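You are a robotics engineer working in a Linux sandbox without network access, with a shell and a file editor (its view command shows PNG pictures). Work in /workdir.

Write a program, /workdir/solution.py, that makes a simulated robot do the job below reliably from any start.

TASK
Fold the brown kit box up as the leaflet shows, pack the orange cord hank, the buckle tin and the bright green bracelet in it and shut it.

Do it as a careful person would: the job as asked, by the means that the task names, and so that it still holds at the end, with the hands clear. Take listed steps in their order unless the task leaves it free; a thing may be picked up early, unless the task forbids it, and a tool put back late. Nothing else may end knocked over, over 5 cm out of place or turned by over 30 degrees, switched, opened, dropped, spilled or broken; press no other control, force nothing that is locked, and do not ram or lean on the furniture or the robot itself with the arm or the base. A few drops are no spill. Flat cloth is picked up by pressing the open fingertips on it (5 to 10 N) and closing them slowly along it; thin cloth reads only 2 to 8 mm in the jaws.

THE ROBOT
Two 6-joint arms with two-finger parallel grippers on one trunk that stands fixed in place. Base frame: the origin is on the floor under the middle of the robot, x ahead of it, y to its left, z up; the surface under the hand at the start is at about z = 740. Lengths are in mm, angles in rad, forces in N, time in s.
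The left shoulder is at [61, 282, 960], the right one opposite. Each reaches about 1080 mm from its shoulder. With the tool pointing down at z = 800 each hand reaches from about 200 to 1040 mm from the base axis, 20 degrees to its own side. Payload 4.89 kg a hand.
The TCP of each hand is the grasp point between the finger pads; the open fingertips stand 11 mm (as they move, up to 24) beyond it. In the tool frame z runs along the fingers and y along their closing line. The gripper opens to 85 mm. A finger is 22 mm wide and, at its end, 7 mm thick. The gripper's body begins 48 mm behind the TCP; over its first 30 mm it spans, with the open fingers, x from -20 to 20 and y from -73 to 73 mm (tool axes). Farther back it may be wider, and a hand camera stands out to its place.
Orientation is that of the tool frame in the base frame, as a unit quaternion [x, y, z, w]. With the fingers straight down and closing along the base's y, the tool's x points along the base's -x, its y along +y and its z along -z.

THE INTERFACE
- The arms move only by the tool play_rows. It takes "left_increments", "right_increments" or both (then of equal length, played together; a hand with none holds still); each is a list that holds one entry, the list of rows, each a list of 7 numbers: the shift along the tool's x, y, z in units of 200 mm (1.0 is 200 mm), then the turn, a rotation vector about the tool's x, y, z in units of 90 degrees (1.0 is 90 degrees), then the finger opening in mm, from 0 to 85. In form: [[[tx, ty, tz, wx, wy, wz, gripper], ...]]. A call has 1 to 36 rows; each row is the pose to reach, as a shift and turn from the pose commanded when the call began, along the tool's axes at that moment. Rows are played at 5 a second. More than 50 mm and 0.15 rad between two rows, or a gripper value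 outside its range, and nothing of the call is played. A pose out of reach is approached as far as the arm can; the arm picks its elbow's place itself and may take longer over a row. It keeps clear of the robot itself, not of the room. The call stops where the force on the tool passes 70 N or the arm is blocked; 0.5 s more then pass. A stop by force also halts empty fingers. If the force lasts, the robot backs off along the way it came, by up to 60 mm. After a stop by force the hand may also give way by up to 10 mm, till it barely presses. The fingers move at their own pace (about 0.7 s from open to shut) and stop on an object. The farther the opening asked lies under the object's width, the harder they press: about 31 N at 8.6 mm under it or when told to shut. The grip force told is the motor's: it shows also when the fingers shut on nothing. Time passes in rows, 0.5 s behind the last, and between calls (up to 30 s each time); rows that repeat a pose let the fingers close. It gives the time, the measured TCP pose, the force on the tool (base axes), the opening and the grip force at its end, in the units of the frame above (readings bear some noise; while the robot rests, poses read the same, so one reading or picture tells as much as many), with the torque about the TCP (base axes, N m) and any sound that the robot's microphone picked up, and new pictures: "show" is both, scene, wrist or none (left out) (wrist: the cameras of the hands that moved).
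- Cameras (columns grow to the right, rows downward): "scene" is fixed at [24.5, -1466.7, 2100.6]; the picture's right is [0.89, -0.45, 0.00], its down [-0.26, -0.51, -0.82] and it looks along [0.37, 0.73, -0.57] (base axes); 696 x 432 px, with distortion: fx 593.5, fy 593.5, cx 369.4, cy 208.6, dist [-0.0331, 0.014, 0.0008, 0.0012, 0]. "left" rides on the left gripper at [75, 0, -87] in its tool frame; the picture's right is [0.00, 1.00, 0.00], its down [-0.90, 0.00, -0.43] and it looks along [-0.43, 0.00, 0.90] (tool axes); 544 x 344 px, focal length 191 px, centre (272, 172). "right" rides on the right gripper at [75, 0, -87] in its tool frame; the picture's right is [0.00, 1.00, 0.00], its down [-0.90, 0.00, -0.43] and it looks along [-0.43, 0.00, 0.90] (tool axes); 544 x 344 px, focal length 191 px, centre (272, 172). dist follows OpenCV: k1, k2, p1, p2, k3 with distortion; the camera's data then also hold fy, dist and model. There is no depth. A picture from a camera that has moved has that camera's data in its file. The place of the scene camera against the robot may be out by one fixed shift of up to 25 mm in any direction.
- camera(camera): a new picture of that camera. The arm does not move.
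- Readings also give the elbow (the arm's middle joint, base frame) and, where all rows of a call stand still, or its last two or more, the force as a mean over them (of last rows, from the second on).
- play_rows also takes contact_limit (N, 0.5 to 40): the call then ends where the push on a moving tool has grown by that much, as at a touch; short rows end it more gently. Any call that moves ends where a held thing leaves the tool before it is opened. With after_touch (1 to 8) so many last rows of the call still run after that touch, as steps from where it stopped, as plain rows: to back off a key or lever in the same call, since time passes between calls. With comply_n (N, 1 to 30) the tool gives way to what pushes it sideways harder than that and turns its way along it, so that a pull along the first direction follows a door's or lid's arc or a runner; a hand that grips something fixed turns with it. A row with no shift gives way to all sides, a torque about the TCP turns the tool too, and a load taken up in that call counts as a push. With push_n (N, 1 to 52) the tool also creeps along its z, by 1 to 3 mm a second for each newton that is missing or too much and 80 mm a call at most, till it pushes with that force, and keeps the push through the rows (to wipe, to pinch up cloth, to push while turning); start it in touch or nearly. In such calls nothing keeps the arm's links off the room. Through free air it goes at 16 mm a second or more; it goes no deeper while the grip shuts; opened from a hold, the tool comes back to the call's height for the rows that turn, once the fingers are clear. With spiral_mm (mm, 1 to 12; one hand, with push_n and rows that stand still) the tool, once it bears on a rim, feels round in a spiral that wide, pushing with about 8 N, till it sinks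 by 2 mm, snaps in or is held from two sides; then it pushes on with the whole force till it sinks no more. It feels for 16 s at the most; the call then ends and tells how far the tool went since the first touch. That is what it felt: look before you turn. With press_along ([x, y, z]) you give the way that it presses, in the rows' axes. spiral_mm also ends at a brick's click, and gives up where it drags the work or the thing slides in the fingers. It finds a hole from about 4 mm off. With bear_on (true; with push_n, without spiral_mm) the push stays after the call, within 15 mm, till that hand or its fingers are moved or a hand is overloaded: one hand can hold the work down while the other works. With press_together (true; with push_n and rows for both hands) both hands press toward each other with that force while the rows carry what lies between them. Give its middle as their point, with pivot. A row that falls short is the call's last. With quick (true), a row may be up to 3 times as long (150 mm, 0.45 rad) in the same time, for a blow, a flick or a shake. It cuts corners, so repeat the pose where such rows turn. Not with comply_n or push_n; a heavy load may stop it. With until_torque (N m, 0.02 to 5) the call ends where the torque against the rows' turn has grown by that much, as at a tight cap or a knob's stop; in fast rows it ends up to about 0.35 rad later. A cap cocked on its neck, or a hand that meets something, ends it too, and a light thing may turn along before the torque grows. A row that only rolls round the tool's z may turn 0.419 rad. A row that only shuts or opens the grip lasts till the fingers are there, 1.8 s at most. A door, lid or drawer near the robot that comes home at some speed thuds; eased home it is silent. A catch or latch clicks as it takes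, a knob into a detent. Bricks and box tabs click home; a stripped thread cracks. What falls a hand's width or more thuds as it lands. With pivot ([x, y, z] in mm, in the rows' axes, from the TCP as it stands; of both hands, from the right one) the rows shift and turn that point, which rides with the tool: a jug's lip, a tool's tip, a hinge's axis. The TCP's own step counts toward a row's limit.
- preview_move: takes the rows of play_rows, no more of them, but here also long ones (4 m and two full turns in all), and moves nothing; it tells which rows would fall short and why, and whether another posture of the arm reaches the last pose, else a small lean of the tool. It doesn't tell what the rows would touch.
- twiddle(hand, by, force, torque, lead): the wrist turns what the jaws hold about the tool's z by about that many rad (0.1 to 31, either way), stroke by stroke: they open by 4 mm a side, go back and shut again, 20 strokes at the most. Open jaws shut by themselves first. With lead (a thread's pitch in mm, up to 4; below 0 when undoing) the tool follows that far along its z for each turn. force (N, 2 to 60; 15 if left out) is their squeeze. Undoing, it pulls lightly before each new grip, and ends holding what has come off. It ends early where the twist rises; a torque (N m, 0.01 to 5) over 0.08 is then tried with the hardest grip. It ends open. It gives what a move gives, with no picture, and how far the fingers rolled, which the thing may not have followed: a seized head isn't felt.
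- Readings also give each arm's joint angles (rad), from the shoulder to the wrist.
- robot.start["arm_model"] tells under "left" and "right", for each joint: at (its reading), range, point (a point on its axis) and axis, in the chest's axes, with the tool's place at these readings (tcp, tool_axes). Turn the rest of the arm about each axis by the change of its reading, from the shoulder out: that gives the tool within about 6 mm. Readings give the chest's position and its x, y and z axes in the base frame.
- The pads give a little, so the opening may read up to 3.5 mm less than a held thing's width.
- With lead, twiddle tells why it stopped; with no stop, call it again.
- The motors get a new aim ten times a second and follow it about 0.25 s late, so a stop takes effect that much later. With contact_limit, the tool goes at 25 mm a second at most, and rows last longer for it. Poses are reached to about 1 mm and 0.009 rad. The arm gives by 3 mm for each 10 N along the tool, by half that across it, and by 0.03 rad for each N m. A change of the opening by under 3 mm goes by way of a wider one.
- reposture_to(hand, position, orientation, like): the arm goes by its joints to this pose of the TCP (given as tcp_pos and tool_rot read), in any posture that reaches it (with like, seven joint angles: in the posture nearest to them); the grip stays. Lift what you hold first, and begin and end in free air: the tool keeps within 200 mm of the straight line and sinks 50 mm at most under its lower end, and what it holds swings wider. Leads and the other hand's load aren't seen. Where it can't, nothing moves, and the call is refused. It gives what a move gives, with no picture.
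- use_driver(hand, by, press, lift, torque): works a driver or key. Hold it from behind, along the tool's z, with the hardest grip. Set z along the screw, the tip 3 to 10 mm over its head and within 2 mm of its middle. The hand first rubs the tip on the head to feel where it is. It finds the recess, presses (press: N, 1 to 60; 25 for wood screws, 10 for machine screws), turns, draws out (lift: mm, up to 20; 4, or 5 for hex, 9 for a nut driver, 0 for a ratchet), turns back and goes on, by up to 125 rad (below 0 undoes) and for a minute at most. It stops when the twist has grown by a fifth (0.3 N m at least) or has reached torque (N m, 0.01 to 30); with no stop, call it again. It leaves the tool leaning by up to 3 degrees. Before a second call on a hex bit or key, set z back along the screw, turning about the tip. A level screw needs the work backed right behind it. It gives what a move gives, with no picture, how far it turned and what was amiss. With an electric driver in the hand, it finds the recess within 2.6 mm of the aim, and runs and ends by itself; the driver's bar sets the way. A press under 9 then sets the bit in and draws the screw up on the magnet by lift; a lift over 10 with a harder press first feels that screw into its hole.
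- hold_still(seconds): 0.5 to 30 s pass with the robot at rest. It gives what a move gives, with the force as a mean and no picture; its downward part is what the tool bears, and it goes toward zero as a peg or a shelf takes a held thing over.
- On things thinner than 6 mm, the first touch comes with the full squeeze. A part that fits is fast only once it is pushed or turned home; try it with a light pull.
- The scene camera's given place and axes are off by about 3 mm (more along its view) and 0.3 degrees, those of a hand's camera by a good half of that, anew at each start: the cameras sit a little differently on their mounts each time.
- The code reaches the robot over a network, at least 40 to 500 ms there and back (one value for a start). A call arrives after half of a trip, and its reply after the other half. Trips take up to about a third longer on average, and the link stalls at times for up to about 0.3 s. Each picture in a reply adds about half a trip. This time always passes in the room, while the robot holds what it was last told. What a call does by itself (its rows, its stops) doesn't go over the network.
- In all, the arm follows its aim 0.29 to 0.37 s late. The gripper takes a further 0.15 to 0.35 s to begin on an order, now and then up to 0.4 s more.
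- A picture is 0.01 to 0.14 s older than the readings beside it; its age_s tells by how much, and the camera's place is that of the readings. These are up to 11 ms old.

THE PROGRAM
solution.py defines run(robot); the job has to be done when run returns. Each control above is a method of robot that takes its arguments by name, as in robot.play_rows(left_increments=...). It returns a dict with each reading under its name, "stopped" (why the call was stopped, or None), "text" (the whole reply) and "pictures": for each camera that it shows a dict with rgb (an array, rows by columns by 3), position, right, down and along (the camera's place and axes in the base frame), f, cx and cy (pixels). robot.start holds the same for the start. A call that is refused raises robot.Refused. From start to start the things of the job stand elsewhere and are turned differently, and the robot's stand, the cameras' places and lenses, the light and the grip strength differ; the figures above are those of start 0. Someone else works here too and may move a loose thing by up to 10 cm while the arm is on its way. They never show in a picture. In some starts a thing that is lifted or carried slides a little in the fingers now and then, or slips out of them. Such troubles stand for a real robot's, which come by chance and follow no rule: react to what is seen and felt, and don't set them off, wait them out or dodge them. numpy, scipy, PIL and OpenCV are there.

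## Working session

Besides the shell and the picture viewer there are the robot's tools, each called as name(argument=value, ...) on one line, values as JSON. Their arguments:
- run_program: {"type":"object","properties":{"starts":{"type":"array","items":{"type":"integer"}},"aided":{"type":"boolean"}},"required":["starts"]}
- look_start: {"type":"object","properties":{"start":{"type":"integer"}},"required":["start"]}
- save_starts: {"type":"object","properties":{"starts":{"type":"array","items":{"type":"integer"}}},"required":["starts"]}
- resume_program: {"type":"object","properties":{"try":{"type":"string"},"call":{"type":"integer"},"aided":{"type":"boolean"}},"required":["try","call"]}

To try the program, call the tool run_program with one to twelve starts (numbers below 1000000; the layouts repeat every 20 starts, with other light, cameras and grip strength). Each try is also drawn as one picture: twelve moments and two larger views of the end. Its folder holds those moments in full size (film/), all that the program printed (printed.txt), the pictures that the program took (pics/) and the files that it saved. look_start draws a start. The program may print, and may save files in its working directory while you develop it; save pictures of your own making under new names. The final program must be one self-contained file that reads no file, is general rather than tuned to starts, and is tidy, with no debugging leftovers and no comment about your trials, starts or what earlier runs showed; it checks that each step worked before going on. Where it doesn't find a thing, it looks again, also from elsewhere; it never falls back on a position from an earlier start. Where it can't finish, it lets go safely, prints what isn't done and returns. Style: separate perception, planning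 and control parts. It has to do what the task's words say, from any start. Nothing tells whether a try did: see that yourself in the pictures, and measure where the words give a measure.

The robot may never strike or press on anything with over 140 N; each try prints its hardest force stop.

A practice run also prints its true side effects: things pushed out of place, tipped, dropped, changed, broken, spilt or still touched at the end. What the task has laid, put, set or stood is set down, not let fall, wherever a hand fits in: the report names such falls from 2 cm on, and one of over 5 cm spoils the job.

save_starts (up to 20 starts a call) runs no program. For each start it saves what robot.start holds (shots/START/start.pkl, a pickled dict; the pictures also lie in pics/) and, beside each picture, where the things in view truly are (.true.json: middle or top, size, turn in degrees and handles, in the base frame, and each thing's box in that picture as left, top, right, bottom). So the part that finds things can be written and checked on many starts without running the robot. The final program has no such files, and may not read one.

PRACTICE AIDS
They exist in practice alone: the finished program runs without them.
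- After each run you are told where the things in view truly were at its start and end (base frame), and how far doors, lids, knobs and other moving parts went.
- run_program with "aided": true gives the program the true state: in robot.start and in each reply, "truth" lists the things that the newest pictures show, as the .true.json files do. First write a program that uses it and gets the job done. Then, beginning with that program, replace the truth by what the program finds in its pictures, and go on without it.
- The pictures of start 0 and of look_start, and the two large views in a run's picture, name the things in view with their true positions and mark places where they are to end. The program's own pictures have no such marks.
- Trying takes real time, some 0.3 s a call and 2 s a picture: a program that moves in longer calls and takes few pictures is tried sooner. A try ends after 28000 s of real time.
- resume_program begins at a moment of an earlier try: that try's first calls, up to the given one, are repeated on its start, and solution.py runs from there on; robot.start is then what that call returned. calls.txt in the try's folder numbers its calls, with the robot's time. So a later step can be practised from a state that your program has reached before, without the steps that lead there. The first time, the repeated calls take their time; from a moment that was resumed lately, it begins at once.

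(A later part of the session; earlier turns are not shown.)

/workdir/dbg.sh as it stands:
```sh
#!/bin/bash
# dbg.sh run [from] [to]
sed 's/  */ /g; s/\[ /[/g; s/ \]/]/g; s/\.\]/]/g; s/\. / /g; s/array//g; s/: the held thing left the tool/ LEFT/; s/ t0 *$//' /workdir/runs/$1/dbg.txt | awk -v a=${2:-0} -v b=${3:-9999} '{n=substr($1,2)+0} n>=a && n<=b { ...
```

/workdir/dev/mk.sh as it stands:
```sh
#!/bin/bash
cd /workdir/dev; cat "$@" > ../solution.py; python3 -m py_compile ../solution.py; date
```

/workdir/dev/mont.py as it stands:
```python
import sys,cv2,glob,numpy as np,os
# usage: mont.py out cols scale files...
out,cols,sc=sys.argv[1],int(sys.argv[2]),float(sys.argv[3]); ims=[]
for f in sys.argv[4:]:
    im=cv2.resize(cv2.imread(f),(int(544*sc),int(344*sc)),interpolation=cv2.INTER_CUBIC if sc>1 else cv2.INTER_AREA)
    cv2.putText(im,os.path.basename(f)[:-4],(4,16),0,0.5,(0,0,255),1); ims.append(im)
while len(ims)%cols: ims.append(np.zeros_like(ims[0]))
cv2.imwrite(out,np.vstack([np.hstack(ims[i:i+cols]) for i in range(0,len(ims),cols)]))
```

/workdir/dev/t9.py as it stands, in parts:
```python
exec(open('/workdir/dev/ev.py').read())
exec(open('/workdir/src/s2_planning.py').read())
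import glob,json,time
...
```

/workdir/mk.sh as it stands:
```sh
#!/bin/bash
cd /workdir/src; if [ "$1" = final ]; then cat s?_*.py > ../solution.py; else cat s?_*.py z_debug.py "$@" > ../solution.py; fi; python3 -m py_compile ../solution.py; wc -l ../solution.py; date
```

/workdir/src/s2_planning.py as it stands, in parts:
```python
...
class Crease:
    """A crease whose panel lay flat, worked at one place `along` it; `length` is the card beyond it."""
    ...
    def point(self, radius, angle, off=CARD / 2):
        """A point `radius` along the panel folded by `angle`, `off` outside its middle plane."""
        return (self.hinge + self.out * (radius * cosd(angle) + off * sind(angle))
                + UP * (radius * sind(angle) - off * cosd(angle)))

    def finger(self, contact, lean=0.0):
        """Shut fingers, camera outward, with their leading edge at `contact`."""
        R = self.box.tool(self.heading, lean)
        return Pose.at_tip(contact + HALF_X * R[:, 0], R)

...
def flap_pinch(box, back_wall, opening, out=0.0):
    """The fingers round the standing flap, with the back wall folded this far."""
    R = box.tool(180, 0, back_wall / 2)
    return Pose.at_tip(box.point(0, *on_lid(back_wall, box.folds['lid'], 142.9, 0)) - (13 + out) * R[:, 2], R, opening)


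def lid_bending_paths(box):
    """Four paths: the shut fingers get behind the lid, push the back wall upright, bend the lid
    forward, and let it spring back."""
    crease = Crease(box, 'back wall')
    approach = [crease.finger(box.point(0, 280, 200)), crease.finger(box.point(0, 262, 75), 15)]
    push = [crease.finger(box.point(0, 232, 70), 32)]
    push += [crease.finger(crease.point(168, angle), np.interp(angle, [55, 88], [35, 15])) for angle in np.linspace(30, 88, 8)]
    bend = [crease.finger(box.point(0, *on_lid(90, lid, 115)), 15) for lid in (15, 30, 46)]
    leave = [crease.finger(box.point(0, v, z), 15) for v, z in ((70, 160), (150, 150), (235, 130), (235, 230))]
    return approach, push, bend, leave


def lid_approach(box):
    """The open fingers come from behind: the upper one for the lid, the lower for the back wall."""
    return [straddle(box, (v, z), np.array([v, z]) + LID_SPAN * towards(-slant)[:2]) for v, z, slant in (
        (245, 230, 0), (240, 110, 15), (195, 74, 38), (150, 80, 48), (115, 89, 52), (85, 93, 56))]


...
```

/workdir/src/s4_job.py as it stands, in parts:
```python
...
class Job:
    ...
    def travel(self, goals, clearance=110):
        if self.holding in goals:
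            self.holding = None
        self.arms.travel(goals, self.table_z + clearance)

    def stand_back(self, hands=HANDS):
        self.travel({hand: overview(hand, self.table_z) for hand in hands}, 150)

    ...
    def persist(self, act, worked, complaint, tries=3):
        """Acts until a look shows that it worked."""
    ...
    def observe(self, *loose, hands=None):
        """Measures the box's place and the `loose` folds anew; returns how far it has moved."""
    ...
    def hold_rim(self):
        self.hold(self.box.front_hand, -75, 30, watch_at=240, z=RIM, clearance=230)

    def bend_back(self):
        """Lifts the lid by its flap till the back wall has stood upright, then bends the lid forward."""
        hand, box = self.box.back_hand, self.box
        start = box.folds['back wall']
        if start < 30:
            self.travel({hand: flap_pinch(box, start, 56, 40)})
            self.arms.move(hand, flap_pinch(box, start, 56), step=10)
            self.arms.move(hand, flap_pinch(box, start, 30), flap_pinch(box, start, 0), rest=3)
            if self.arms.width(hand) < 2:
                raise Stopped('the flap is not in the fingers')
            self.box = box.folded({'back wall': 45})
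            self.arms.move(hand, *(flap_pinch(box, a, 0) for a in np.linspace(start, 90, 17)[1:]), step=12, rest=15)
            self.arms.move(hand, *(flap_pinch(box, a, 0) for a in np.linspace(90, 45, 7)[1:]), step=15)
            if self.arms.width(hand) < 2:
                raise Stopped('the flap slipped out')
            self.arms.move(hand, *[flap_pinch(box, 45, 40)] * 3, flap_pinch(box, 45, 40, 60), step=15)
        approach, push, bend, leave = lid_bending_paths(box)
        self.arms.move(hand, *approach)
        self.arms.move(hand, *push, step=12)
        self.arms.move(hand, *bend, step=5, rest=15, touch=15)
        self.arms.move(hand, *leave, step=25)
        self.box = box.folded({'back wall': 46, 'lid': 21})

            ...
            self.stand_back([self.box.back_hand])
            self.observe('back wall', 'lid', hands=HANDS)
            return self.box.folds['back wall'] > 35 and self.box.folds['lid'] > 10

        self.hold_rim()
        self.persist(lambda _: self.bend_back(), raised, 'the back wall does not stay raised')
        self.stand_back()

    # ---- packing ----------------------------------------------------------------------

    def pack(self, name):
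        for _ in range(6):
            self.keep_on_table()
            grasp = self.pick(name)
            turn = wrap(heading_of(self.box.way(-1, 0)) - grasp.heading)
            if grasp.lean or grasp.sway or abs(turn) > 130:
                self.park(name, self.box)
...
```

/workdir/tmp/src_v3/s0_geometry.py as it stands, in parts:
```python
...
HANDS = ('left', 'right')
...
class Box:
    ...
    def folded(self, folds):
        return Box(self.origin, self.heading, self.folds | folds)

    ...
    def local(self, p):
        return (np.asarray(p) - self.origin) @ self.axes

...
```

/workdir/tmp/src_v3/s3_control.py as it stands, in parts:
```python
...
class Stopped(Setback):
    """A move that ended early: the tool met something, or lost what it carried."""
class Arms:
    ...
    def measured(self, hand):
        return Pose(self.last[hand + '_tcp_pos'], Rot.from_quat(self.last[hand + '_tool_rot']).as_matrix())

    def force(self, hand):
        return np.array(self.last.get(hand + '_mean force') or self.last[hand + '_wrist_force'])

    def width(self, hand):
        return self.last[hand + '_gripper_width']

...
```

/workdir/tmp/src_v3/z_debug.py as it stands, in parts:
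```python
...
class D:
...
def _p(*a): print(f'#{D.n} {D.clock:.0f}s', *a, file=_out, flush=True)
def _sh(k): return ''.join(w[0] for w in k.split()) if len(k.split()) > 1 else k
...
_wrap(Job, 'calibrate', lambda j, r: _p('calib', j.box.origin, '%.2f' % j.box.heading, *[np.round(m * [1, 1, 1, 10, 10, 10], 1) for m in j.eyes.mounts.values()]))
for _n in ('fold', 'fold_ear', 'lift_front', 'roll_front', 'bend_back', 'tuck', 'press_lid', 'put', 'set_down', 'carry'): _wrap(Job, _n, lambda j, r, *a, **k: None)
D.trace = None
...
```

View /workdir/runs/069_start124/film.png

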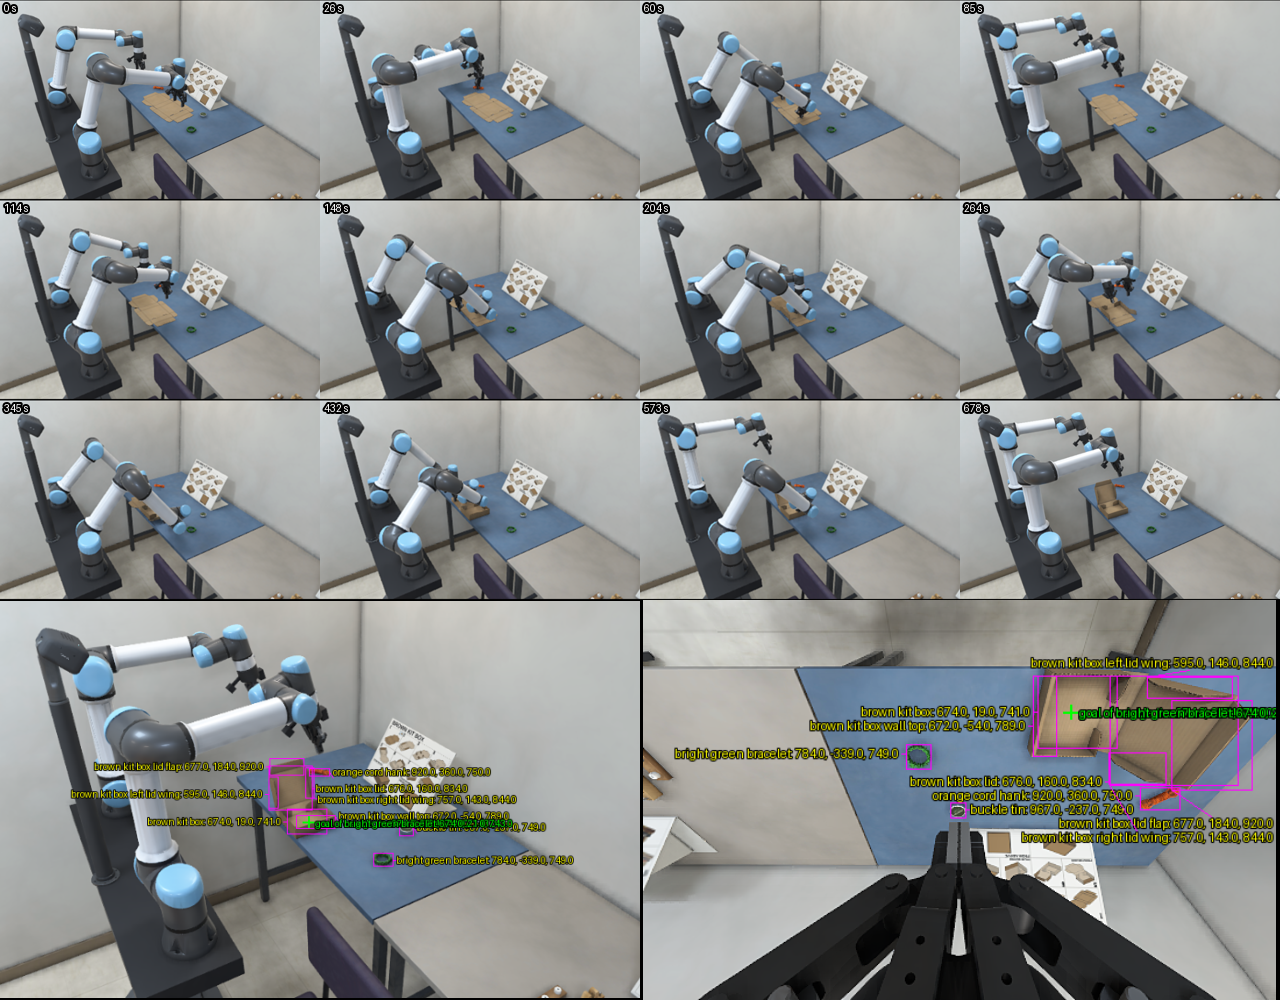

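```bash
cd /workdir && cd runs/069_start124/pics && python3 /workdir/dev/mont.py /workdir/tmp/m.png 3 1.1 206_left.png 251_left.png 261_left.png 280_left.png 281_right.png 299_right.png; cd /workdir; grep -l "bw:36" runs/06*/dbg.txt; r=$(grep -l "bw:36" runs/06*/dbg.txt | cut -d/ -f2); n=$(grep "bw:36" runs/$r/dbg.txt | sed 's/#\([0-9]*\).*/\1/'); ./dbg.sh $r $((n-45)) $((n+3))
```

```text
runs/061_start108/dbg.txt
#219  box l [677.5 -0] 90.4 q0.99 fw:93 |
#231  box l [678.8 -3.5] 90.4 q0.87 flap:57 |
#237  box lr [677.6 -2.9] 90.5 q0.88
#242  box l [677.5 -2.8] 90.5 q0.91
#258  box lr [677.9 -0.9] 90.6 q0.86 bw:36 lid:31 |
#261  thing hank l [885.7 439.4]
```

View /workdir/tmp/m.png

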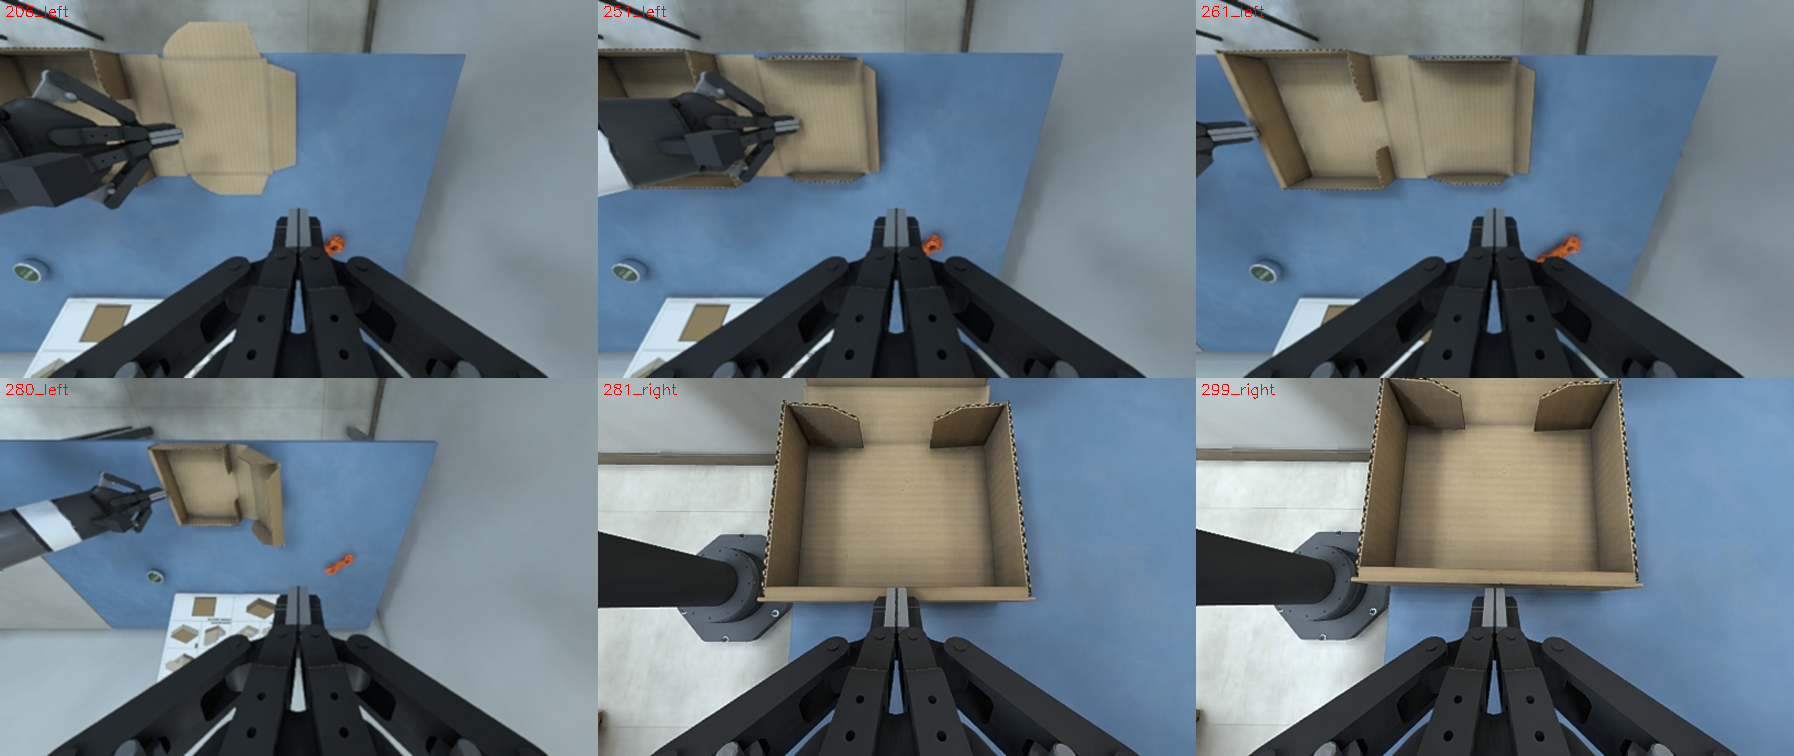

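```bash
cd /workdir && cat > src/x_back.py <<'P'


def _state(j, tag):
    seen = {}
    for cam in ('left', 'right', 'scene'):
        j.robot.camera(camera=cam); seen.update(D.now)
        if all(k in seen for k in ('back wall', 'lid', 'lid flap', 'box')): break
    b = j.box; s = tag
    for h in HANDS:
        m = j.arms.measured(h); s += f" {'F' if h == b.front_hand else 'B'}{np.round(b.local(m.tip)[1:])} f{np.round((b.axes.T @ j.arms.force(h))[1:])}" + (f' w{j.arms.width(h):.1f}' if h == b.back_hand else '')
    s += ' | ' + ' '.join(f"{_sh(k)}={seen[k]['now']:.0f}" for k in ('back wall', 'lid', 'lid flap') if k in seen)
    if 'box' in seen: s += f" box{b.local(seen['box']['centre'])[1:]} t{seen['box']['tilt']}"
    _p('--', s)
_bb = Job.bend_back
def _bend(j):
    mv = j.arms.move
    def move(hand, *path, **k):
        if len(path) > 2 and k.get('step', 40) < 20:
            n = 4 if len(path) > 10 else 3 if len(path) > 5 else 1
            for i in range(0, len(path), n):
                last = i + n >= len(path)
                r = mv(hand, *path[i:i + n], **(k if last else {**k, 'rest': 0})); _state(j, f'{len(path)}.{i}{"T" if r else ""}')
                if r: return r
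            return r
        r = mv(hand, *path, **k); _state(j, f'{len(path)}'); return r
    j.arms.move = move
    try: _bb(j)
    finally: del j.arms.move
Job.bend_back = _bend
_steps = Job.steps
Job.steps = lambda j: _steps(j)[:8]
P
./mk.sh x_back.py
```

```text
1816 ../solution.py
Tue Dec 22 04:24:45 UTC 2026
```

run_program(starts=[124,108,120], aided=true)

```text
start 124: the program ran to its end; ended at 607 s after 301 calls; force stops 0; side effects: none; picture: runs/070_start124/film.png
truly, at the start (base frame, mm): brown kit box middle [810.0, -25.0, 741.0], turned 7.0 degrees; orange cord hank middle [893.0, 331.0, 750.0], turned -47.0 degrees; brown kit box inside top [809.0, -24.0, 743.0], turned 7.0 degrees; buckle tin middle [967.0, -237.0, 749.0], turned -52.0 degrees; bright green bracelet middle [784.0, -339.0, 749.0], turned -34.0 degrees; brown kit box left lid wing middle [686.0, 159.0, 741.0], turned to 0.0 degrees (shut 90.0, open 0.0); brown kit box left front ear middle [713.0, -141.0, 741.0], turned to -0.0 degrees (shut 90.0, open 0.0); brown kit box inner wall middle [829.0, -178.0, 741.0], turned to 0.0 degrees (shut 90.0, open 0.0); brown kit box left back ear middle [688.0, 60.0, 741.0], turned to 0.0 degrees (shut 90.0, open 0.0); brown kit box wall top middle [825.0, -152.0, 741.0], turned to -0.0 degrees (shut 90.0, open 0.0); brown kit box lid middle [785.0, 168.0, 741.0], turned to 0.0 degrees (shut 90.0, open 0.0); brown kit box front wall middle [822.0, -125.0, 741.0], turned to -0.0 degrees (shut 90.0, open 0.0); brown kit box lid flap middle [774.0, 258.0, 741.0], turned to 0.0 degrees (shut 90.0, open 0.0); brown kit box back wall middle [797.0, 74.0, 741.0], turned to -0.0 degrees (shut 90.0, open 0.0);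 brown kit box left side middle [700.0, -39.0, 741.0], turned to 0.0 degrees (shut 90.0, open 0.0); brown kit box right lid wing middle [884.0, 184.0, 741.0], turned to 0.0 degrees (shut 90.0, open 0.0)
truly, at the end (base frame, mm): brown kit box middle [673.0, 5.0, 741.0], turned -1.0 degrees; orange cord hank middle [938.0, 359.0, 750.0], turned -45.0 degrees; brown kit box inside top [674.0, 7.0, 743.0], turned -1.0 degrees; buckle tin middle [967.0, -237.0, 749.0], turned -52.0 degrees; bright green bracelet middle [784.0, -339.0, 749.0], turned -34.0 degrees; brown kit box lid flap middle [675.0, 157.0, 923.0], turned to 57.4 degrees (shut 90.0, open 0.0); brown kit box left lid wing middle [594.0, 127.0, 851.0], turned to 93.7 degrees (shut 90.0, open 0.0); brown kit box lid middle [675.0, 142.0, 841.0], turned to 22.9 degrees (shut 90.0, open 0.0); brown kit box right lid wing middle [755.0, 125.0, 851.0], turned to 93.9 degrees (shut 90.0, open 0.0); brown kit box wall top middle [673.0, -69.0, 789.0], turned to 89.7 degrees (shut 90.0, open 0.0)
truly, parts that move: brown kit box left lid wing turns from 90 (shut) to 0 (open) degrees: 0 at the start, -0.7 to 158.4 on the way, 93.7 at the end; brown kit box left front ear turns from 90 (shut) to 0 (open) degrees: -0 at the start, -56.8 to 163.4 on the way, 89.6 at the end; brown kit box inner wall turns from 90 (shut) to 0 (open) degrees: 0 at the start, 0 to 109.4 on the way, 89.3 at the end; brown kit box left back ear turns from 90 (shut) to 0 (open) degrees: 0 at the start, -56.8 to 164.1 on the way, 93.2 at the end; brown kit box wall top turns from 90 (shut) to 0 (open) degrees: -0 at the start, -0 to 97.6 on the way, 89.7 at the end; brown kit box lid turns from 90 (shut) to 0 (open) degrees: 0 at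 the start, -0.2 to 46.5 on the way, 22.9 at the end; brown kit box front wall turns from 90 (shut) to 0 (open) degrees: -0 at the start, -0 to 90.5 on the way, 90.5 at the end; brown kit box lid flap turns from 90 (shut) to 0 (open) degrees: 0 at the start, 0 to 98.6 on the way, 57.4 at the end
The box is folded, packed and shut.

start 108: the program ran to its end; ended at 679 s after 305 calls; force stops 0; side effects: none; picture: runs/070_start108/film.png
truly, at the start (base frame, mm): brown kit box middle [780.0, 58.0, 741.0], turned 11.0 degrees; orange cord hank middle [885.0, 441.0, 750.0], turned 74.0 degrees; brown kit box inside top [779.0, 59.0, 743.0], turned 11.0 degrees; buckle tin middle [790.0, -182.0, 749.0], turned -62.0 degrees; bright green bracelet middle [781.0, -310.0, 749.0], turned -130.0 degrees; brown kit box left lid wing middle [645.0, 234.0, 741.0], turned to 0.0 degrees (shut 90.0, open 0.0); brown kit box left back ear middle [653.0, 135.0, 741.0], turned to 0.0 degrees (shut 90.0, open 0.0); brown kit box left front ear middle [691.0, -63.0, 741.0], turned to -0.0 degrees (shut 90.0, open 0.0); brown kit box lid middle [743.0, 250.0, 741.0], turned to 0.0 degrees (shut 90.0, open 0.0); brown kit box lid flap middle [726.0, 338.0, 741.0], turned to 0.0 degrees (shut 90.0, open 0.0); brown kit box left side middle [672.0, 37.0, 741.0], turned to 0.0 degrees (shut 90.0, open 0.0); brown kit box back wall middle [761.0, 156.0, 741.0], turned to -0.0 degrees (shut 90.0, open 0.0); brown kit box inner wall middle [809.0, -93.0, 741.0], turned to 0.0 degrees (shut 90.0, open 0.0); brown kit box wall top middle [804.0, -67.0, 741.0], turned to -0.0 degrees (shut 90.0, open 0.0)
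truly, at the end (base frame, mm): brown kit box middle [675.0, 0.0, 741.0], turned 1.0 degrees; orange cord hank middle [885.0, 441.0, 750.0], turned 74.0 degrees; brown kit box inside top [675.0, 1.0, 743.0], turned 1.0 degrees; buckle tin middle [862.0, -240.0, 749.0], turned -63.0 degrees; bright green bracelet middle [781.0, -310.0, 749.0], turned -130.0 degrees; brown kit box lid flap middle [673.0, 151.0, 922.0], turned to 60.6 degrees (shut 90.0, open 0.0); brown kit box left lid wing middle [593.0, 120.0, 850.0], turned to 95.7 degrees (shut 90.0, open 0.0); brown kit box lid middle [673.0, 137.0, 841.0], turned to 24.3 degrees (shut 90.0, open 0.0); brown kit box right lid wing middle [754.0, 122.0, 850.0], turned to 92.4 degrees (shut 90.0, open 0.0); brown kit box wall top middle [676.0, -74.0, 789.0], turned to 90.1 degrees (shut 90.0, open 0.0)
truly, parts that move: brown kit box left lid wing turns from 90 (shut) to 0 (open) degrees: 0 at the start, 0 to 161.4 on the way, 95.7 at the end; brown kit box left back ear turns from 90 (shut) to 0 (open) degrees: 0 at the start, -53.4 to 162.9 on the way, 93 at the end; brown kit box left front ear turns from 90 (shut) to 0 (open) degrees: -0 at the start, -53.5 to 166 on the way, 89.6 at the end; brown kit box lid turns from 90 (shut) to 0 (open) degrees: 0 at the start, -0.2 to 47.7 on the way, 24.3 at the end; brown kit box lid flap turns from 90 (shut) to 0 (open) degrees: 0 at the start, 0 to 106.2 on the way, 60.6 at the end; brown kit box left side turns from 90 (shut) to 0 (open) degrees: 0 at the start, -0.2 to 153.4 on the way, 89.3 at the end; brown kit box back wall turns from 90 (shut) to 0 (open) degrees: -0 at the start, -0.9 to 90.6 on the way, 45.8 at the end; brown kit box inner wall turns from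 90 (shut) to 0 (open) degrees: 0 at the start, 0 to 109 on the way, 89 at the end
The box is folded, packed and shut.

start 120: the program ran to its end; ended at 675 s after 268 calls; force stops 0; side effects: none; picture: runs/070_start120/film.png
truly, at the start (base frame, mm): brown kit box middle [821.0, 51.0, 741.0], turned -10.0 degrees; orange cord hank middle [889.0, 453.0, 750.0], turned -51.0 degrees; brown kit box inside top [821.0, 52.0, 743.0], turned -10.0 degrees; buckle tin middle [809.0, -230.0, 749.0], turned 167.0 degrees; bright green bracelet middle [942.0, -225.0, 749.0], turned -32.0 degrees; brown kit box left lid wing middle [756.0, 263.0, 741.0], turned to 0.0 degrees (shut 90.0, open 0.0); brown kit box left back ear middle [729.0, 167.0, 741.0], turned to 0.0 degrees (shut 90.0, open 0.0); brown kit box lid middle [854.0, 243.0, 741.0], turned to 0.0 degrees (shut 90.0, open 0.0); brown kit box lid flap middle [869.0, 332.0, 741.0], turned to 0.0 degrees (shut 90.0, open 0.0); brown kit box back wall middle [838.0, 150.0, 741.0], turned to -0.0 degrees (shut 90.0, open 0.0); brown kit box left side middle [712.0, 69.0, 741.0], turned to 0.0 degrees (shut 90.0, open 0.0); brown kit box inner wall middle [795.0, -101.0, 741.0], turned to 0.0 degrees (shut 90.0, open 0.0); brown kit box wall top middle [799.0, -75.0, 741.0], turned to -0.0 degrees (shut 90.0, open 0.0); brown kit box right lid wing middle [953.0, 229.0, 741.0], turned to 0.0 degrees (shut 90.0, open 0.0); brown kit box front wall middle [804.0, -48.0, 741.0], turned to -0.0 degrees (shut 90.0, open 0.0); brown kit box left front ear middle [695.0, -32.0, 741.0], turned to -0.0 degrees (shut 90.0, open 0.0)
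truly, at the end (base frame, mm): brown kit box middle [673.0, -3.0, 741.0], turned 0.0 degrees; orange cord hank middle [889.0, 453.0, 750.0], turned -51.0 degrees; brown kit box inside top [673.0, -1.0, 743.0], turned 0.0 degrees; buckle tin middle [809.0, -230.0, 749.0], turned 167.0 degrees; bright green bracelet middle [942.0, -225.0, 749.0], turned -32.0 degrees; brown kit box lid flap middle [675.0, 150.0, 922.0], turned to 60.5 degrees (shut 90.0, open 0.0); brown kit box left lid wing middle [593.0, 119.0, 851.0], turned to 93.1 degrees (shut 90.0, open 0.0); brown kit box lid middle [674.0, 134.0, 841.0], turned to 21.5 degrees (shut 90.0, open 0.0); brown kit box right lid wing middle [755.0, 118.0, 851.0], turned to 95.0 degrees (shut 90.0, open 0.0); brown kit box wall top middle [673.0, -76.0, 788.0], turned to 91.3 degrees (shut 90.0, open 0.0)
truly, parts that move: brown kit box left lid wing turns from 90 (shut) to 0 (open) degrees: 0 at the start, -0.4 to 157.4 on the way, 93.1 at the end; brown kit box left back ear turns from 90 (shut) to 0 (open) degrees: 0 at the start, -54.6 to 165.6 on the way, 94.7 at the end; brown kit box lid turns from 90 (shut) to 0 (open) degrees: 0 at the start, -0.2 to 44.7 on the way, 21.5 at the end; brown kit box lid flap turns from 90 (shut) to 0 (open) degrees: 0 at the start, 0 to 103.5 on the way, 60.5 at the end; brown kit box back wall turns from 90 (shut) to 0 (open) degrees: -0 at the start, -0.7 to 90.7 on the way, 47.2 at the end; brown kit box left side turns from 90 (shut) to 0 (open) degrees: 0 at the start, -0.7 to 153.4 on the way, 90.9 at the end; brown kit box inner wall turns from 90 (shut) to 0 (open) degrees: 0 at the start, 0 to 108.6 on the way, 87.8 at the end; brown kit box wall top turns from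 90 (shut) to 0 (open) degrees: -0 at the start, -0 to 97.5 on the way, 91.3 at the end
The box is folded, packed and shut.
```

```bash
cd /workdir && for s in 124 108; do echo == $s; ./dbg.sh 070_start$s 200 | grep -E " -- |>>|!!|bw:" | cut -d' ' -f3- | cut -c1-110; done; echo == 120;  ./dbg.sh 070_start120 180 | grep -E " -- 16" | cut -d' ' -f3-
```

```text
== 124
-- 1 B[266 11] f[1 0] w56.2 F[-69 54] f[-1 30] | bw=-1 lid=-0 lf=57 box[0.5 2.3] t1
-- 2 B[267 16] f[5 1] w2.9 F[-69 54] f[-1 29] | bw=-1 lid=0 lf=91 box[0.5 2.3]
-- 16.0 B[250 88] f[3 0] w2.9 F[-70 54] f[-1 29] | lid=12 lf=77 box[0.5 3.3] t1
-- 16.4 B[204 148] f[2 1] w2.9 F[-70 54] f[-4 30] | lid=34 lf=61 box[0.5 5.3] t3
-- 16.8 B[141 190] f[1 -1] w2.9 F[-70 54] f[-4 29] | lid=40 lf=48 box[0.5 6.3] t3
-- 16.12 B[64 202] f[1 0] w2.9 F[-70 54] f[-3 29] | lid=40 lf=35 box[1.5 6.3] t3
-- 6.0 B[140 190] f[1 1] w3.1 F[-70 54] f[-2 30] | lid=30 lf=49 box[1.5 4.3] t2
-- 6.3 B[204 148] f[0 0] w3.1 F[-68 54] f[1 29] | lid=24 lf=62 box[1.5 2.3]
-- 4.0 B[204 147] f[-0 0] w40.0 F[-69 54] f[-1 30] | lid=19 lf=58 box[1.5 3.3] t1
-- 4.1 B[204 147] f[0 -0] w40.0 F[-69 54] f[-1 29] | lid=19 lf=58 box[1.5 3.3] t1
-- 4.2 B[204 147] f[-0 -0] w40.0 F[-69 54] f[-1 29] | lid=19 lf=58 box[1.5 3.3] t1
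-- 4.3 B[181 202] f[-0 -0] w40.0 F[-69 54] f[-1 29] | lid=19 lf=58 box[1.5 3.3] t1
-- 2 B[270 73] f[0 0] w0.0 F[-70 52] f[-3 24] | lid=18 lf=58 box[1.5 1.3]
-- 9.0 B[216 99] f[-1 -1] w0.0 F[-70 52] f[-4 24] | bw=27 lid=18 lf=58 box[1.5 1.3]
-- 9.3 B[161 147] f[0 -1] w0.0 F[-70 52] f[-4 24] | bw=45 lid=27 lf=58 box[1.5 2.3]
-- 9.6 B[91 167] f[2 0] w0.0 F[-70 52] f[-4 23] | bw=63 lid=36 lf=58 box[1.5 2.3]
-- 3.0 B[56 158] f[0 -0] w0.0 F[-70 52] f[-3 24] | bw=75 lid=38 lf=57 box[1.5 2.3]
-- 3.1 B[29 147] f[1 -0] w0.0 F[-70 52] f[-3 23] | bw=86 lid=37 lf=57 box[1.5 2.3]
-- 3.2 B[4 127] f[1 0] w0.0 F[-70 52] f[-4 23] | bw=91 lid=46 lf=57 box[1.5 2.3]
-- 4 B[243 227] f[0 -0] w0.0 F[-70 52] f[-4 23] | bw=46 lid=23 lf=57 box[2.5 1.3]
box lr [674.9 2.7] 89.7 q0.85 err[0.9 -0.3] -0.3 t0 bw:44 lid:25 |bw=46 fw=90 iw=89 lbe=93 llw=94 ls=90 lid=23
== 108
-- 1 B[265 10] f[-0 0] w56.0 F[-66 56] f[-1 29] | bw=-1 lid=-0 lf=62 box[1.5 2.4] t1
-- 2 B[268 14] f[6 2] w3.2 F[-66 56] f[-1 30] | bw=-1 lid=0 lf=91 box[1.5 2.4]
-- 16.0 B[250 87] f[4 0] w3.2 F[-67 56] f[-0 30] | lid=13 lf=76 box[0.5 2.4] t1
-- 16.4 B[206 146] f[2 1] w3.2 F[-67 55] f[-3 31] | lid=34 lf=61 box[0.5 4.4] t2
-- 16.8 B[141 185] f[0 1] w3.2 F[-67 55] f[-4 30] | lid=46 lf=46 box[1.5 6.4] t3
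-- 16.12 B[66 198] f[1 -0] w3.2 F[-67 55] f[-4 30] | lid=48 lf=33 box[1.5 6.4] t4
-- 6.0 B[140 185] f[0 -1] w3.2 F[-67 55] f[-2 28] | lid=36 lf=47 box[2.5 3.4] t1
-- 6.3 B[205 147] f[-0 -0] w3.2 F[-66 55] f[-2 29] | lid=27 lf=61 box[2.5 2.4] t1
-- 4.0 B[206 145] f[-0 0] w40.0 F[-66 55] f[-0 28] | lid=23 lf=61 box[2.5 2.4]
-- 4.1 B[206 145] f[0 -0] w40.0 F[-66 55] f[-1 28] | lid=23 lf=61 box[2.5 2.4]
-- 4.2 B[206 145] f[0 -0] w40.0 F[-66 55] f[-1 28] | lid=23 lf=61 box[2.5 2.4]
-- 4.3 B[181 198] f[-1 0] w40.0 F[-66 55] f[-1 28] | lid=23 lf=61 box[2.5 2.4]
-- 2 B[274 68] f[0 -0] w0.0 F[-66 55] f[-1 29] | lid=23 lf=61 box[2.5 2.4]
-- 9.0 B[219 96] f[0 -0] w0.0 F[-66 55] f[1 28] | bw=23 lid=23 lf=61 box[2.5 2.4]
-- 9.3 B[160 143] f[0 1] w0.0 F[-67 54] f[-2 27] | bw=38 lid=34 lf=61 box[2.5 3.4] t1
-- 9.6 B[92 164] f[1 0] w0.0 F[-67 54] f[-3 27] | bw=55 lid=44 lf=61 box[2.5 5.4] t3
-- 3.0 B[57 155] f[1 1] w0.0 F[-67 54] f[-1 27] | bw=68 lid=47 lf=61 box[3.5 3.4] t1
-- 3.1 B[30 144] f[-1 -1] w0.0 F[-67 54] f[-1 29] | bw=79 lid=46 lf=61 box[3.5 3.4] t1
-- 3.2 B[3 124] f[0 1] w0.0 F[-67 54] f[-2 27] | bw=91 lid=48 lf=61 box[3.5 3.4] t1
-- 4 B[245 226] f[0 -1] w0.0 F[-66 54] f[-1 27] | bw=46 lid=25 lf=61 box[3.5 2.4] t1
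box lr [676.1 -0.6] 90.8 q0.89 err[0.1 -1.6] -0.2 t1 bw:46 lid:25 |bw=46 fw=89 iw=89 lbe=93 llw=96 ls=89 lid=2
== 120
-- 16.0 B[251 87] f[3 0] w3.0 F[-66 56] f[-2 30] | lid=11 lf=77 box[0.5 3.2] t2
-- 16.4 B[207 147] f[2 0] w3.0 F[-66 56] f[-1 30] | lid=18 lf=64 box[0.5 3.2] t1
-- 16.8 B[143 188] f[1 0] w3.0 F[-66 56] f[-1 29] | lid=19 lf=52 box[0.5 3.2] t1
-- 16.12 B[68 200] f[1 1] w3.0 F[-66 56] f[-1 30] | bw=76 lid=18 lf=41 box[0.5 2.2] t1
```

```bash
cd /workdir && python3 - <<'P'
p='src/s2_planning.py'; s=open(p).read()
old=s[s.index('def lid_bending_paths'):s.index('def lid_approach')]
new='''def back_pushing_paths(box):
    """Two paths: the shut fingers get behind the lid; then they raise it and slide down it to push
    the back wall itself upright, as the lid's own crease may be the softer one."""
    crease = Crease(box, 'back wall')
    approach = [crease.finger(box.point(0, 280, 200)), crease.finger(box.point(0, 262, 75), 15)]
    push = [crease.finger(crease.point(radius, angle), lean) for radius, angle, lean in (
        (170, 24, 32), (168, 36, 35), (168, 50, 35), (165, 63, 33), (135, 73, 30), (95, 80, 30), (60, 85, 30), (40, 90, 30))]
    return approach, push


'''
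s=s.replace(old,new); open(p,'w').write(s)
p='src/s4_job.py'; s=open(p).read()
old=s[s.index('    def bend_back'):s.index('    # ---- packing')]
new='''    def lift_lid(self):
        """Lifts the lid by its flap, so that it stays high enough for the fingers to get behind it."""
        hand, box = self.box.back_hand, self.box
        start = box.folds['back wall']
        self.travel({hand: flap_pinch(box, start, 56, 40)})
        self.arms.move(hand, flap_pinch(box, start, 56), step=10)
        self.arms.move(hand, flap_pinch(box, start, 30), flap_pinch(box, start, 0), rest=3)
        if self.arms.width(hand) < 2:
            raise Stopped('the flap is not in the fingers')
        self.box = box.folded({'back wall': 35})
        self.arms.move(hand, *(flap_pinch(box, a, 0) for a in np.linspace(start, 90, 17)[1:]), step=12, rest=15)
        self.arms.move(hand, *(flap_pinch(box, a, 0) for a in np.linspace(90, 45, 7)[1:]), step=15)
        if self.arms.width(hand) < 2:
            raise Stopped('the flap slipped out')
        self.arms.move(hand, *[flap_pinch(box, 45, 40)] * 3, flap_pinch(box, 45, 40, 60), step=15)

    def raise_back(self):
        hand = self.box.back_hand

        def bend(_):
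            self.hold_rim()
            if self.box.folds['back wall'] + self.box.folds['lid'] < 30:
                self.lift_lid()
            approach, push = back_pushing_paths(self.box)
            self.arms.move(hand, *approach)
            self.arms.move(hand, *push, step=8, rest=15)
            self.arms.move(hand, *push[::-1], *approach[::-1], step=20)
            self.box = self.box.folded({'back wall': 46, 'lid': 16})

        def raised():
            self.stand_back([hand])
            self.observe('back wall', 'lid', hands=HANDS)
            return self.box.folds['back wall'] > 35

        self.persist(bend, raised, 'the back wall does not stay raised')
        self.stand_back()

'''
s=s.replace(old,new); open(p,'w').write(s)
p='src/z_debug.py'; s=open(p).read(); s=s.replace("'bend_back'","'lift_lid'"); open(p,'w').write(s)
p='src/x_back.py'; s=open(p).read()
s=s.replace("_bb = Job.bend_back","_bb = Job.raise_back").replace("Job.bend_back = _bend","Job.raise_back = _bend")
s=s.replace("if len(path) > 2 and k.get('step', 40) < 20:","if hand != j.box.back_hand or len(path) in (1, 2, 4, 6): return mv(hand, *path, **k)\n        if len(path) > 2 and k.get('step', 40) < 20:")
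s=s.replace("n = 4 if len(path) > 10 else 3 if len(path) > 5 else 1","n = 16 if len(path) > 10 else 2")
s=s.replace("Job.steps = lambda j: _steps(j)[:8]","Job.steps = lambda j: _steps(j)[:9] + _steps(j)[12:13]")
open(p,'w').write(s)
P
./mk.sh x_back.py
```

```text
1819 ../solution.py
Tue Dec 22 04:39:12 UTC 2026
```

run_program(starts=[124,108,120,123], aided=true)

```text
start 124: the program ran to its end; ended at 703 s after 309 calls; force stops 0; side effects: none; picture: runs/071_start124/film.png
truly, at the start (base frame, mm): brown kit box middle [810.0, -25.0, 741.0], turned 7.0 degrees; orange cord hank middle [893.0, 331.0, 750.0], turned -47.0 degrees; brown kit box inside top [809.0, -24.0, 743.0], turned 7.0 degrees; buckle tin middle [967.0, -237.0, 749.0], turned -52.0 degrees; bright green bracelet middle [784.0, -339.0, 749.0], turned -34.0 degrees; brown kit box left lid wing middle [686.0, 159.0, 741.0], turned to 0.0 degrees (shut 90.0, open 0.0); brown kit box left front ear middle [713.0, -141.0, 741.0], turned to -0.0 degrees (shut 90.0, open 0.0); brown kit box inner wall middle [829.0, -178.0, 741.0], turned to 0.0 degrees (shut 90.0, open 0.0); brown kit box left back ear middle [688.0, 60.0, 741.0], turned to 0.0 degrees (shut 90.0, open 0.0); brown kit box wall top middle [825.0, -152.0, 741.0], turned to -0.0 degrees (shut 90.0, open 0.0); brown kit box lid middle [785.0, 168.0, 741.0], turned to 0.0 degrees (shut 90.0, open 0.0); brown kit box front wall middle [822.0, -125.0, 741.0], turned to -0.0 degrees (shut 90.0, open 0.0); brown kit box lid flap middle [774.0, 258.0, 741.0], turned to 0.0 degrees (shut 90.0, open 0.0); brown kit box back wall middle [797.0, 74.0, 741.0], turned to -0.0 degrees (shut 90.0, open 0.0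); brown kit box left side middle [700.0, -39.0, 741.0], turned to 0.0 degrees (shut 90.0, open 0.0); brown kit box right lid wing middle [884.0, 184.0, 741.0], turned to 0.0 degrees (shut 90.0, open 0.0)
truly, at the end (base frame, mm): brown kit box inside top [676.0, 0.0, 743.0], turned 0.0 degrees; buckle tin middle [967.0, -237.0, 749.0], turned -52.0 degrees; bright green bracelet middle [784.0, -339.0, 749.0], turned -34.0 degrees; brown kit box wall top middle [676.0, -76.0, 789.0], turned to 90.4 degrees (shut 90.0, open 0.0)
truly, parts that move: brown kit box left lid wing turns from 90 (shut) to 0 (open) degrees: 0 at the start, -0.4 to 160.1 on the way, 94 at the end; brown kit box left front ear turns from 90 (shut) to 0 (open) degrees: -0 at the start, -54.8 to 164.3 on the way, 89.6 at the end; brown kit box inner wall turns from 90 (shut) to 0 (open) degrees: 0 at the start, 0 to 108.6 on the way, 88.7 at the end; brown kit box left back ear turns from 90 (shut) to 0 (open) degrees: 0 at the start, -54.8 to 164.6 on the way, 89.5 at the end; brown kit box wall top turns from 90 (shut) to 0 (open) degrees: -0 at the start, -0 to 97.5 on the way, 90.4 at the end; brown kit box lid turns from 90 (shut) to 0 (open) degrees: 0 at the start, -0.2 to 94.7 on the way, 94.7 at the end; brown kit box front wall turns from 90 (shut) to 0 (open) degrees: -0 at the start, -0 to 90.6 on the way, 89.4 at the end; brown kit box lid flap turns from 90 (shut) to 0 (open) degrees: 0 at the start, 0 to 113.5 on the way, 85 at the end
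The box is folded, packed and shut.

start 108: the program ran to its end; ended at 322 s after 134 calls; force stops 0; side effects: none; picture: runs/071_start108/film.png
truly, at the start (base frame, mm): brown kit box middle [780.0, 58.0, 741.0], turned 11.0 degrees; orange cord hank middle [885.0, 441.0, 750.0], turned 74.0 degrees; brown kit box inside top [779.0, 59.0, 743.0], turned 11.0 degrees; buckle tin middle [790.0, -182.0, 749.0], turned -62.0 degrees; bright green bracelet middle [781.0, -310.0, 749.0], turned -130.0 degrees; brown kit box left lid wing middle [645.0, 234.0, 741.0], turned to 0.0 degrees (shut 90.0, open 0.0); brown kit box left back ear middle [653.0, 135.0, 741.0], turned to 0.0 degrees (shut 90.0, open 0.0); brown kit box left front ear middle [691.0, -63.0, 741.0], turned to -0.0 degrees (shut 90.0, open 0.0); brown kit box lid middle [743.0, 250.0, 741.0], turned to 0.0 degrees (shut 90.0, open 0.0); brown kit box lid flap middle [726.0, 338.0, 741.0], turned to 0.0 degrees (shut 90.0, open 0.0); brown kit box left side middle [672.0, 37.0, 741.0], turned to 0.0 degrees (shut 90.0, open 0.0); brown kit box back wall middle [761.0, 156.0, 741.0], turned to -0.0 degrees (shut 90.0, open 0.0); brown kit box inner wall middle [809.0, -93.0, 741.0], turned to 0.0 degrees (shut 90.0, open 0.0); brown kit box wall top middle [804.0, -67.0, 741.0], turned to -0.0 degrees (shut 90.0, open 0.0)
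truly, at the end (base frame, mm): brown kit box middle [678.0, -7.0, 742.0], turned 0.0 degrees; orange cord hank middle [885.0, 441.0, 750.0], turned 74.0 degrees; brown kit box inside top [678.0, -6.0, 743.0], turned 0.0 degrees; buckle tin middle [879.0, -219.0, 749.0], turned -59.0 degrees; bright green bracelet middle [781.0, -310.0, 749.0], turned -130.0 degrees; brown kit box left front ear middle [577.0, -106.0, 765.0], turned to -32.6 degrees (shut 90.0, open 0.0)
truly, parts that move: brown kit box left lid wing turns from 90 (shut) to 0 (open) degrees: 0 at the start, 0 to 0.4 on the way, 0.4 at the end; brown kit box left back ear turns from 90 (shut) to 0 (open) degrees: 0 at the start, -61.6 to 0.1 on the way, -32.6 at the end; brown kit box left front ear turns from 90 (shut) to 0 (open) degrees: -0 at the start, -61.7 to 0.2 on the way, -32.6 at the end; brown kit box lid turns from 90 (shut) to 0 (open) degrees: 0 at the start, -0.1 to 0.2 on the way, -0.1 at the end; brown kit box lid flap turns from 90 (shut) to 0 (open) degrees: 0 at the start, 0 to 0.3 on the way, 0.3 at the end; brown kit box left side turns from 90 (shut) to 0 (open) degrees: 0 at the start, -0.2 to 155.5 on the way, 91.7 at the end; brown kit box back wall turns from 90 (shut) to 0 (open) degrees: -0 at the start, -0.3 to 0.1 on the way, 0.1 at the end; brown kit box inner wall turns from 90 (shut) to 0 (open) degrees: 0 at the start, 0 to 0 on the way, -0 at the end
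Stopped while folding the sides: the far side does not stay up. Not done: folding the sides, folding the ears, locking the front wall, folding the lid's wings and flap, raising the back wall, packing the hank, shutting the lid

start 120: the program ran to its end; ended at 885 s after 317 calls; force stops 0; side effects: none; picture: runs/071_start120/film.png
truly, at the start (base frame, mm): brown kit box middle [821.0, 51.0, 741.0], turned -10.0 degrees; orange cord hank middle [889.0, 453.0, 750.0], turned -51.0 degrees; brown kit box inside top [821.0, 52.0, 743.0], turned -10.0 degrees; buckle tin middle [809.0, -230.0, 749.0], turned 167.0 degrees; bright green bracelet middle [942.0, -225.0, 749.0], turned -32.0 degrees; brown kit box left lid wing middle [756.0, 263.0, 741.0], turned to 0.0 degrees (shut 90.0, open 0.0); brown kit box left back ear middle [729.0, 167.0, 741.0], turned to 0.0 degrees (shut 90.0, open 0.0); brown kit box lid middle [854.0, 243.0, 741.0], turned to 0.0 degrees (shut 90.0, open 0.0); brown kit box lid flap middle [869.0, 332.0, 741.0], turned to 0.0 degrees (shut 90.0, open 0.0); brown kit box back wall middle [838.0, 150.0, 741.0], turned to -0.0 degrees (shut 90.0, open 0.0); brown kit box left side middle [712.0, 69.0, 741.0], turned to 0.0 degrees (shut 90.0, open 0.0); brown kit box inner wall middle [795.0, -101.0, 741.0], turned to 0.0 degrees (shut 90.0, open 0.0); brown kit box wall top middle [799.0, -75.0, 741.0], turned to -0.0 degrees (shut 90.0, open 0.0); brown kit box right lid wing middle [953.0, 229.0, 741.0], turned to 0.0 degrees (shut 90.0, open 0.0); brown kit box front wall middle [804.0, -48.0, 741.0], turned to -0.0 degrees (shut 90.0, open 0.0); brown kit box left front ear middle [695.0, -32.0,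 741.0], turned to -0.0 degrees (shut 90.0, open 0.0)
truly, at the end (base frame, mm): brown kit box inside top [676.0, -140.0, 743.0], turned -1.0 degrees; buckle tin middle [809.0, -230.0, 749.0], turned 167.0 degrees; bright green bracelet middle [942.0, -225.0, 749.0], turned -32.0 degrees; brown kit box wall top middle [675.0, -216.0, 788.0], turned to 90.9 degrees (shut 90.0, open 0.0); brown kit box lid middle [676.0, -135.0, 787.0], turned to 94.1 degrees (shut 90.0, open 0.0); brown kit box left lid wing middle [595.0, -136.0, 769.0], turned to 93.9 degrees (shut 90.0, open 0.0); brown kit box front wall middle [674.0, -219.0, 765.0], turned to 89.4 degrees (shut 90.0, open 0.0); brown kit box inner wall middle [675.0, -212.0, 765.0], turned to 88.2 degrees (shut 90.0, open 0.0); brown kit box lid flap middle [675.0, -207.0, 765.0], turned to 85.6 degrees (shut 90.0, open 0.0); brown kit box left side middle [590.0, -140.0, 765.0], turned to 90.2 degrees (shut 90.0, open 0.0)
truly, parts that move: brown kit box left lid wing turns from 90 (shut) to 0 (open) degrees: 0 at the start, 0 to 158.1 on the way, 93.9 at the end; brown kit box left back ear turns from 90 (shut) to 0 (open) degrees: 0 at the start, -56.8 to 163.5 on the way, 89.5 at the end; brown kit box lid turns from 90 (shut) to 0 (open) degrees: 0 at the start, -0.3 to 94.1 on the way, 94.1 at the end; brown kit box lid flap turns from 90 (shut) to 0 (open) degrees: 0 at the start, 0 to 111.7 on the way, 85.6 at the end; brown kit box back wall turns from 90 (shut) to 0 (open) degrees: -0 at the start, -0.6 to 90.8 on the way, 87.5 at the end; brown kit box left side turns from 90 (shut) to 0 (open) degrees: 0 at the start, -0.1 to 154.1 on the way, 90.2 at the end; brown kit box inner wall turns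 from 90 (shut) to 0 (open) degrees: 0 at the start, 0 to 109.4 on the way, 88.2 at the end; brown kit box wall top turns from 90 (shut) to 0 (open) degrees: -0 at the start, -0 to 97.8 on the way, 90.9 at the end
The box is folded, packed and shut.

start 123: the program ran to its end; ended at 714 s after 287 calls; force stops 0; side effects: none; picture: runs/071_start123/film.png
truly, at the start (base frame, mm): brown kit box middle [774.0, 43.0, 741.0], turned 159.0 degrees; orange cord hank middle [866.0, 345.0, 750.0], turned -116.0 degrees; brown kit box inside top [774.0, 41.0, 743.0], turned 159.0 degrees; buckle tin middle [709.0, -350.0, 749.0], turned 14.0 degrees; bright green bracelet middle [967.0, -113.0, 749.0], turned -45.0 degrees; brown kit box right front ear middle [709.0, 178.0, 741.0], turned to -0.0 degrees (shut 90.0, open 0.0); brown kit box lid flap middle [670.0, -223.0, 741.0], turned to 0.0 degrees (shut 90.0, open 0.0); brown kit box right side middle [672.0, 83.0, 741.0], turned to -0.0 degrees (shut 90.0, open 0.0); brown kit box lid middle [703.0, -139.0, 741.0], turned to -0.0 degrees (shut 90.0, open 0.0); brown kit box right lid wing middle [609.0, -105.0, 741.0], turned to 0.0 degrees (shut 90.0, open 0.0); brown kit box left lid wing middle [795.0, -178.0, 741.0], turned to 0.0 degrees (shut 90.0, open 0.0); brown kit box inner wall middle [830.0, 186.0, 741.0], turned to 0.0 degrees (shut 90.0, open 0.0); brown kit box wall top middle [821.0, 161.0, 741.0], turned to -0.0 degrees (shut 90.0, open 0.0); brown kit box back wall middle [738.0, -51.0, 741.0], turned to -0.0 degrees (shut 90.0, open 0.0); brown kit box front wall middle [811.0, 136.0, 741.0], turned to -0.0 degrees (shut 90.0, open 0.0); brown kit box right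 back ear middle [636.0, -10.0, 741.0], turned to 0.0 degrees (shut 90.0, open 0.0)
truly, at the end (base frame, mm): brown kit box inside top [687.0, 5.0, 743.0], turned 180.0 degrees; buckle tin middle [716.0, -400.0, 749.0], turned 14.0 degrees; bright green bracelet middle [967.0, -113.0, 749.0], turned -45.0 degrees; brown kit box wall top middle [687.0, 80.0, 789.0], turned to 89.1 degrees (shut 90.0, open 0.0)
truly, parts that move: brown kit box right front ear turns from 90 (shut) to 0 (open) degrees: -0 at the start, -57 to 162.4 on the way, 89.6 at the end; brown kit box lid flap turns from 90 (shut) to 0 (open) degrees: 0 at the start, 0 to 113.1 on the way, 85.9 at the end; brown kit box right side turns from 90 (shut) to 0 (open) degrees: -0 at the start, -2.8 to 154.5 on the way, 90.2 at the end; brown kit box lid turns from 90 (shut) to 0 (open) degrees: -0 at the start, -0.2 to 93.8 on the way, 93.8 at the end; brown kit box right lid wing turns from 90 (shut) to 0 (open) degrees: 0 at the start, -2.6 to 158.4 on the way, 93.6 at the end; brown kit box left lid wing turns from 90 (shut) to 0 (open) degrees: 0 at the start, 0 to 158.9 on the way, 93.7 at the end; brown kit box inner wall turns from 90 (shut) to 0 (open) degrees: 0 at the start, 0 to 109.4 on the way, 90 at the end; brown kit box wall top turns from 90 (shut) to 0 (open) degrees: -0 at the start, -0 to 97.4 on the way, 89.1 at the end
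The box is folded, packed and shut.
```

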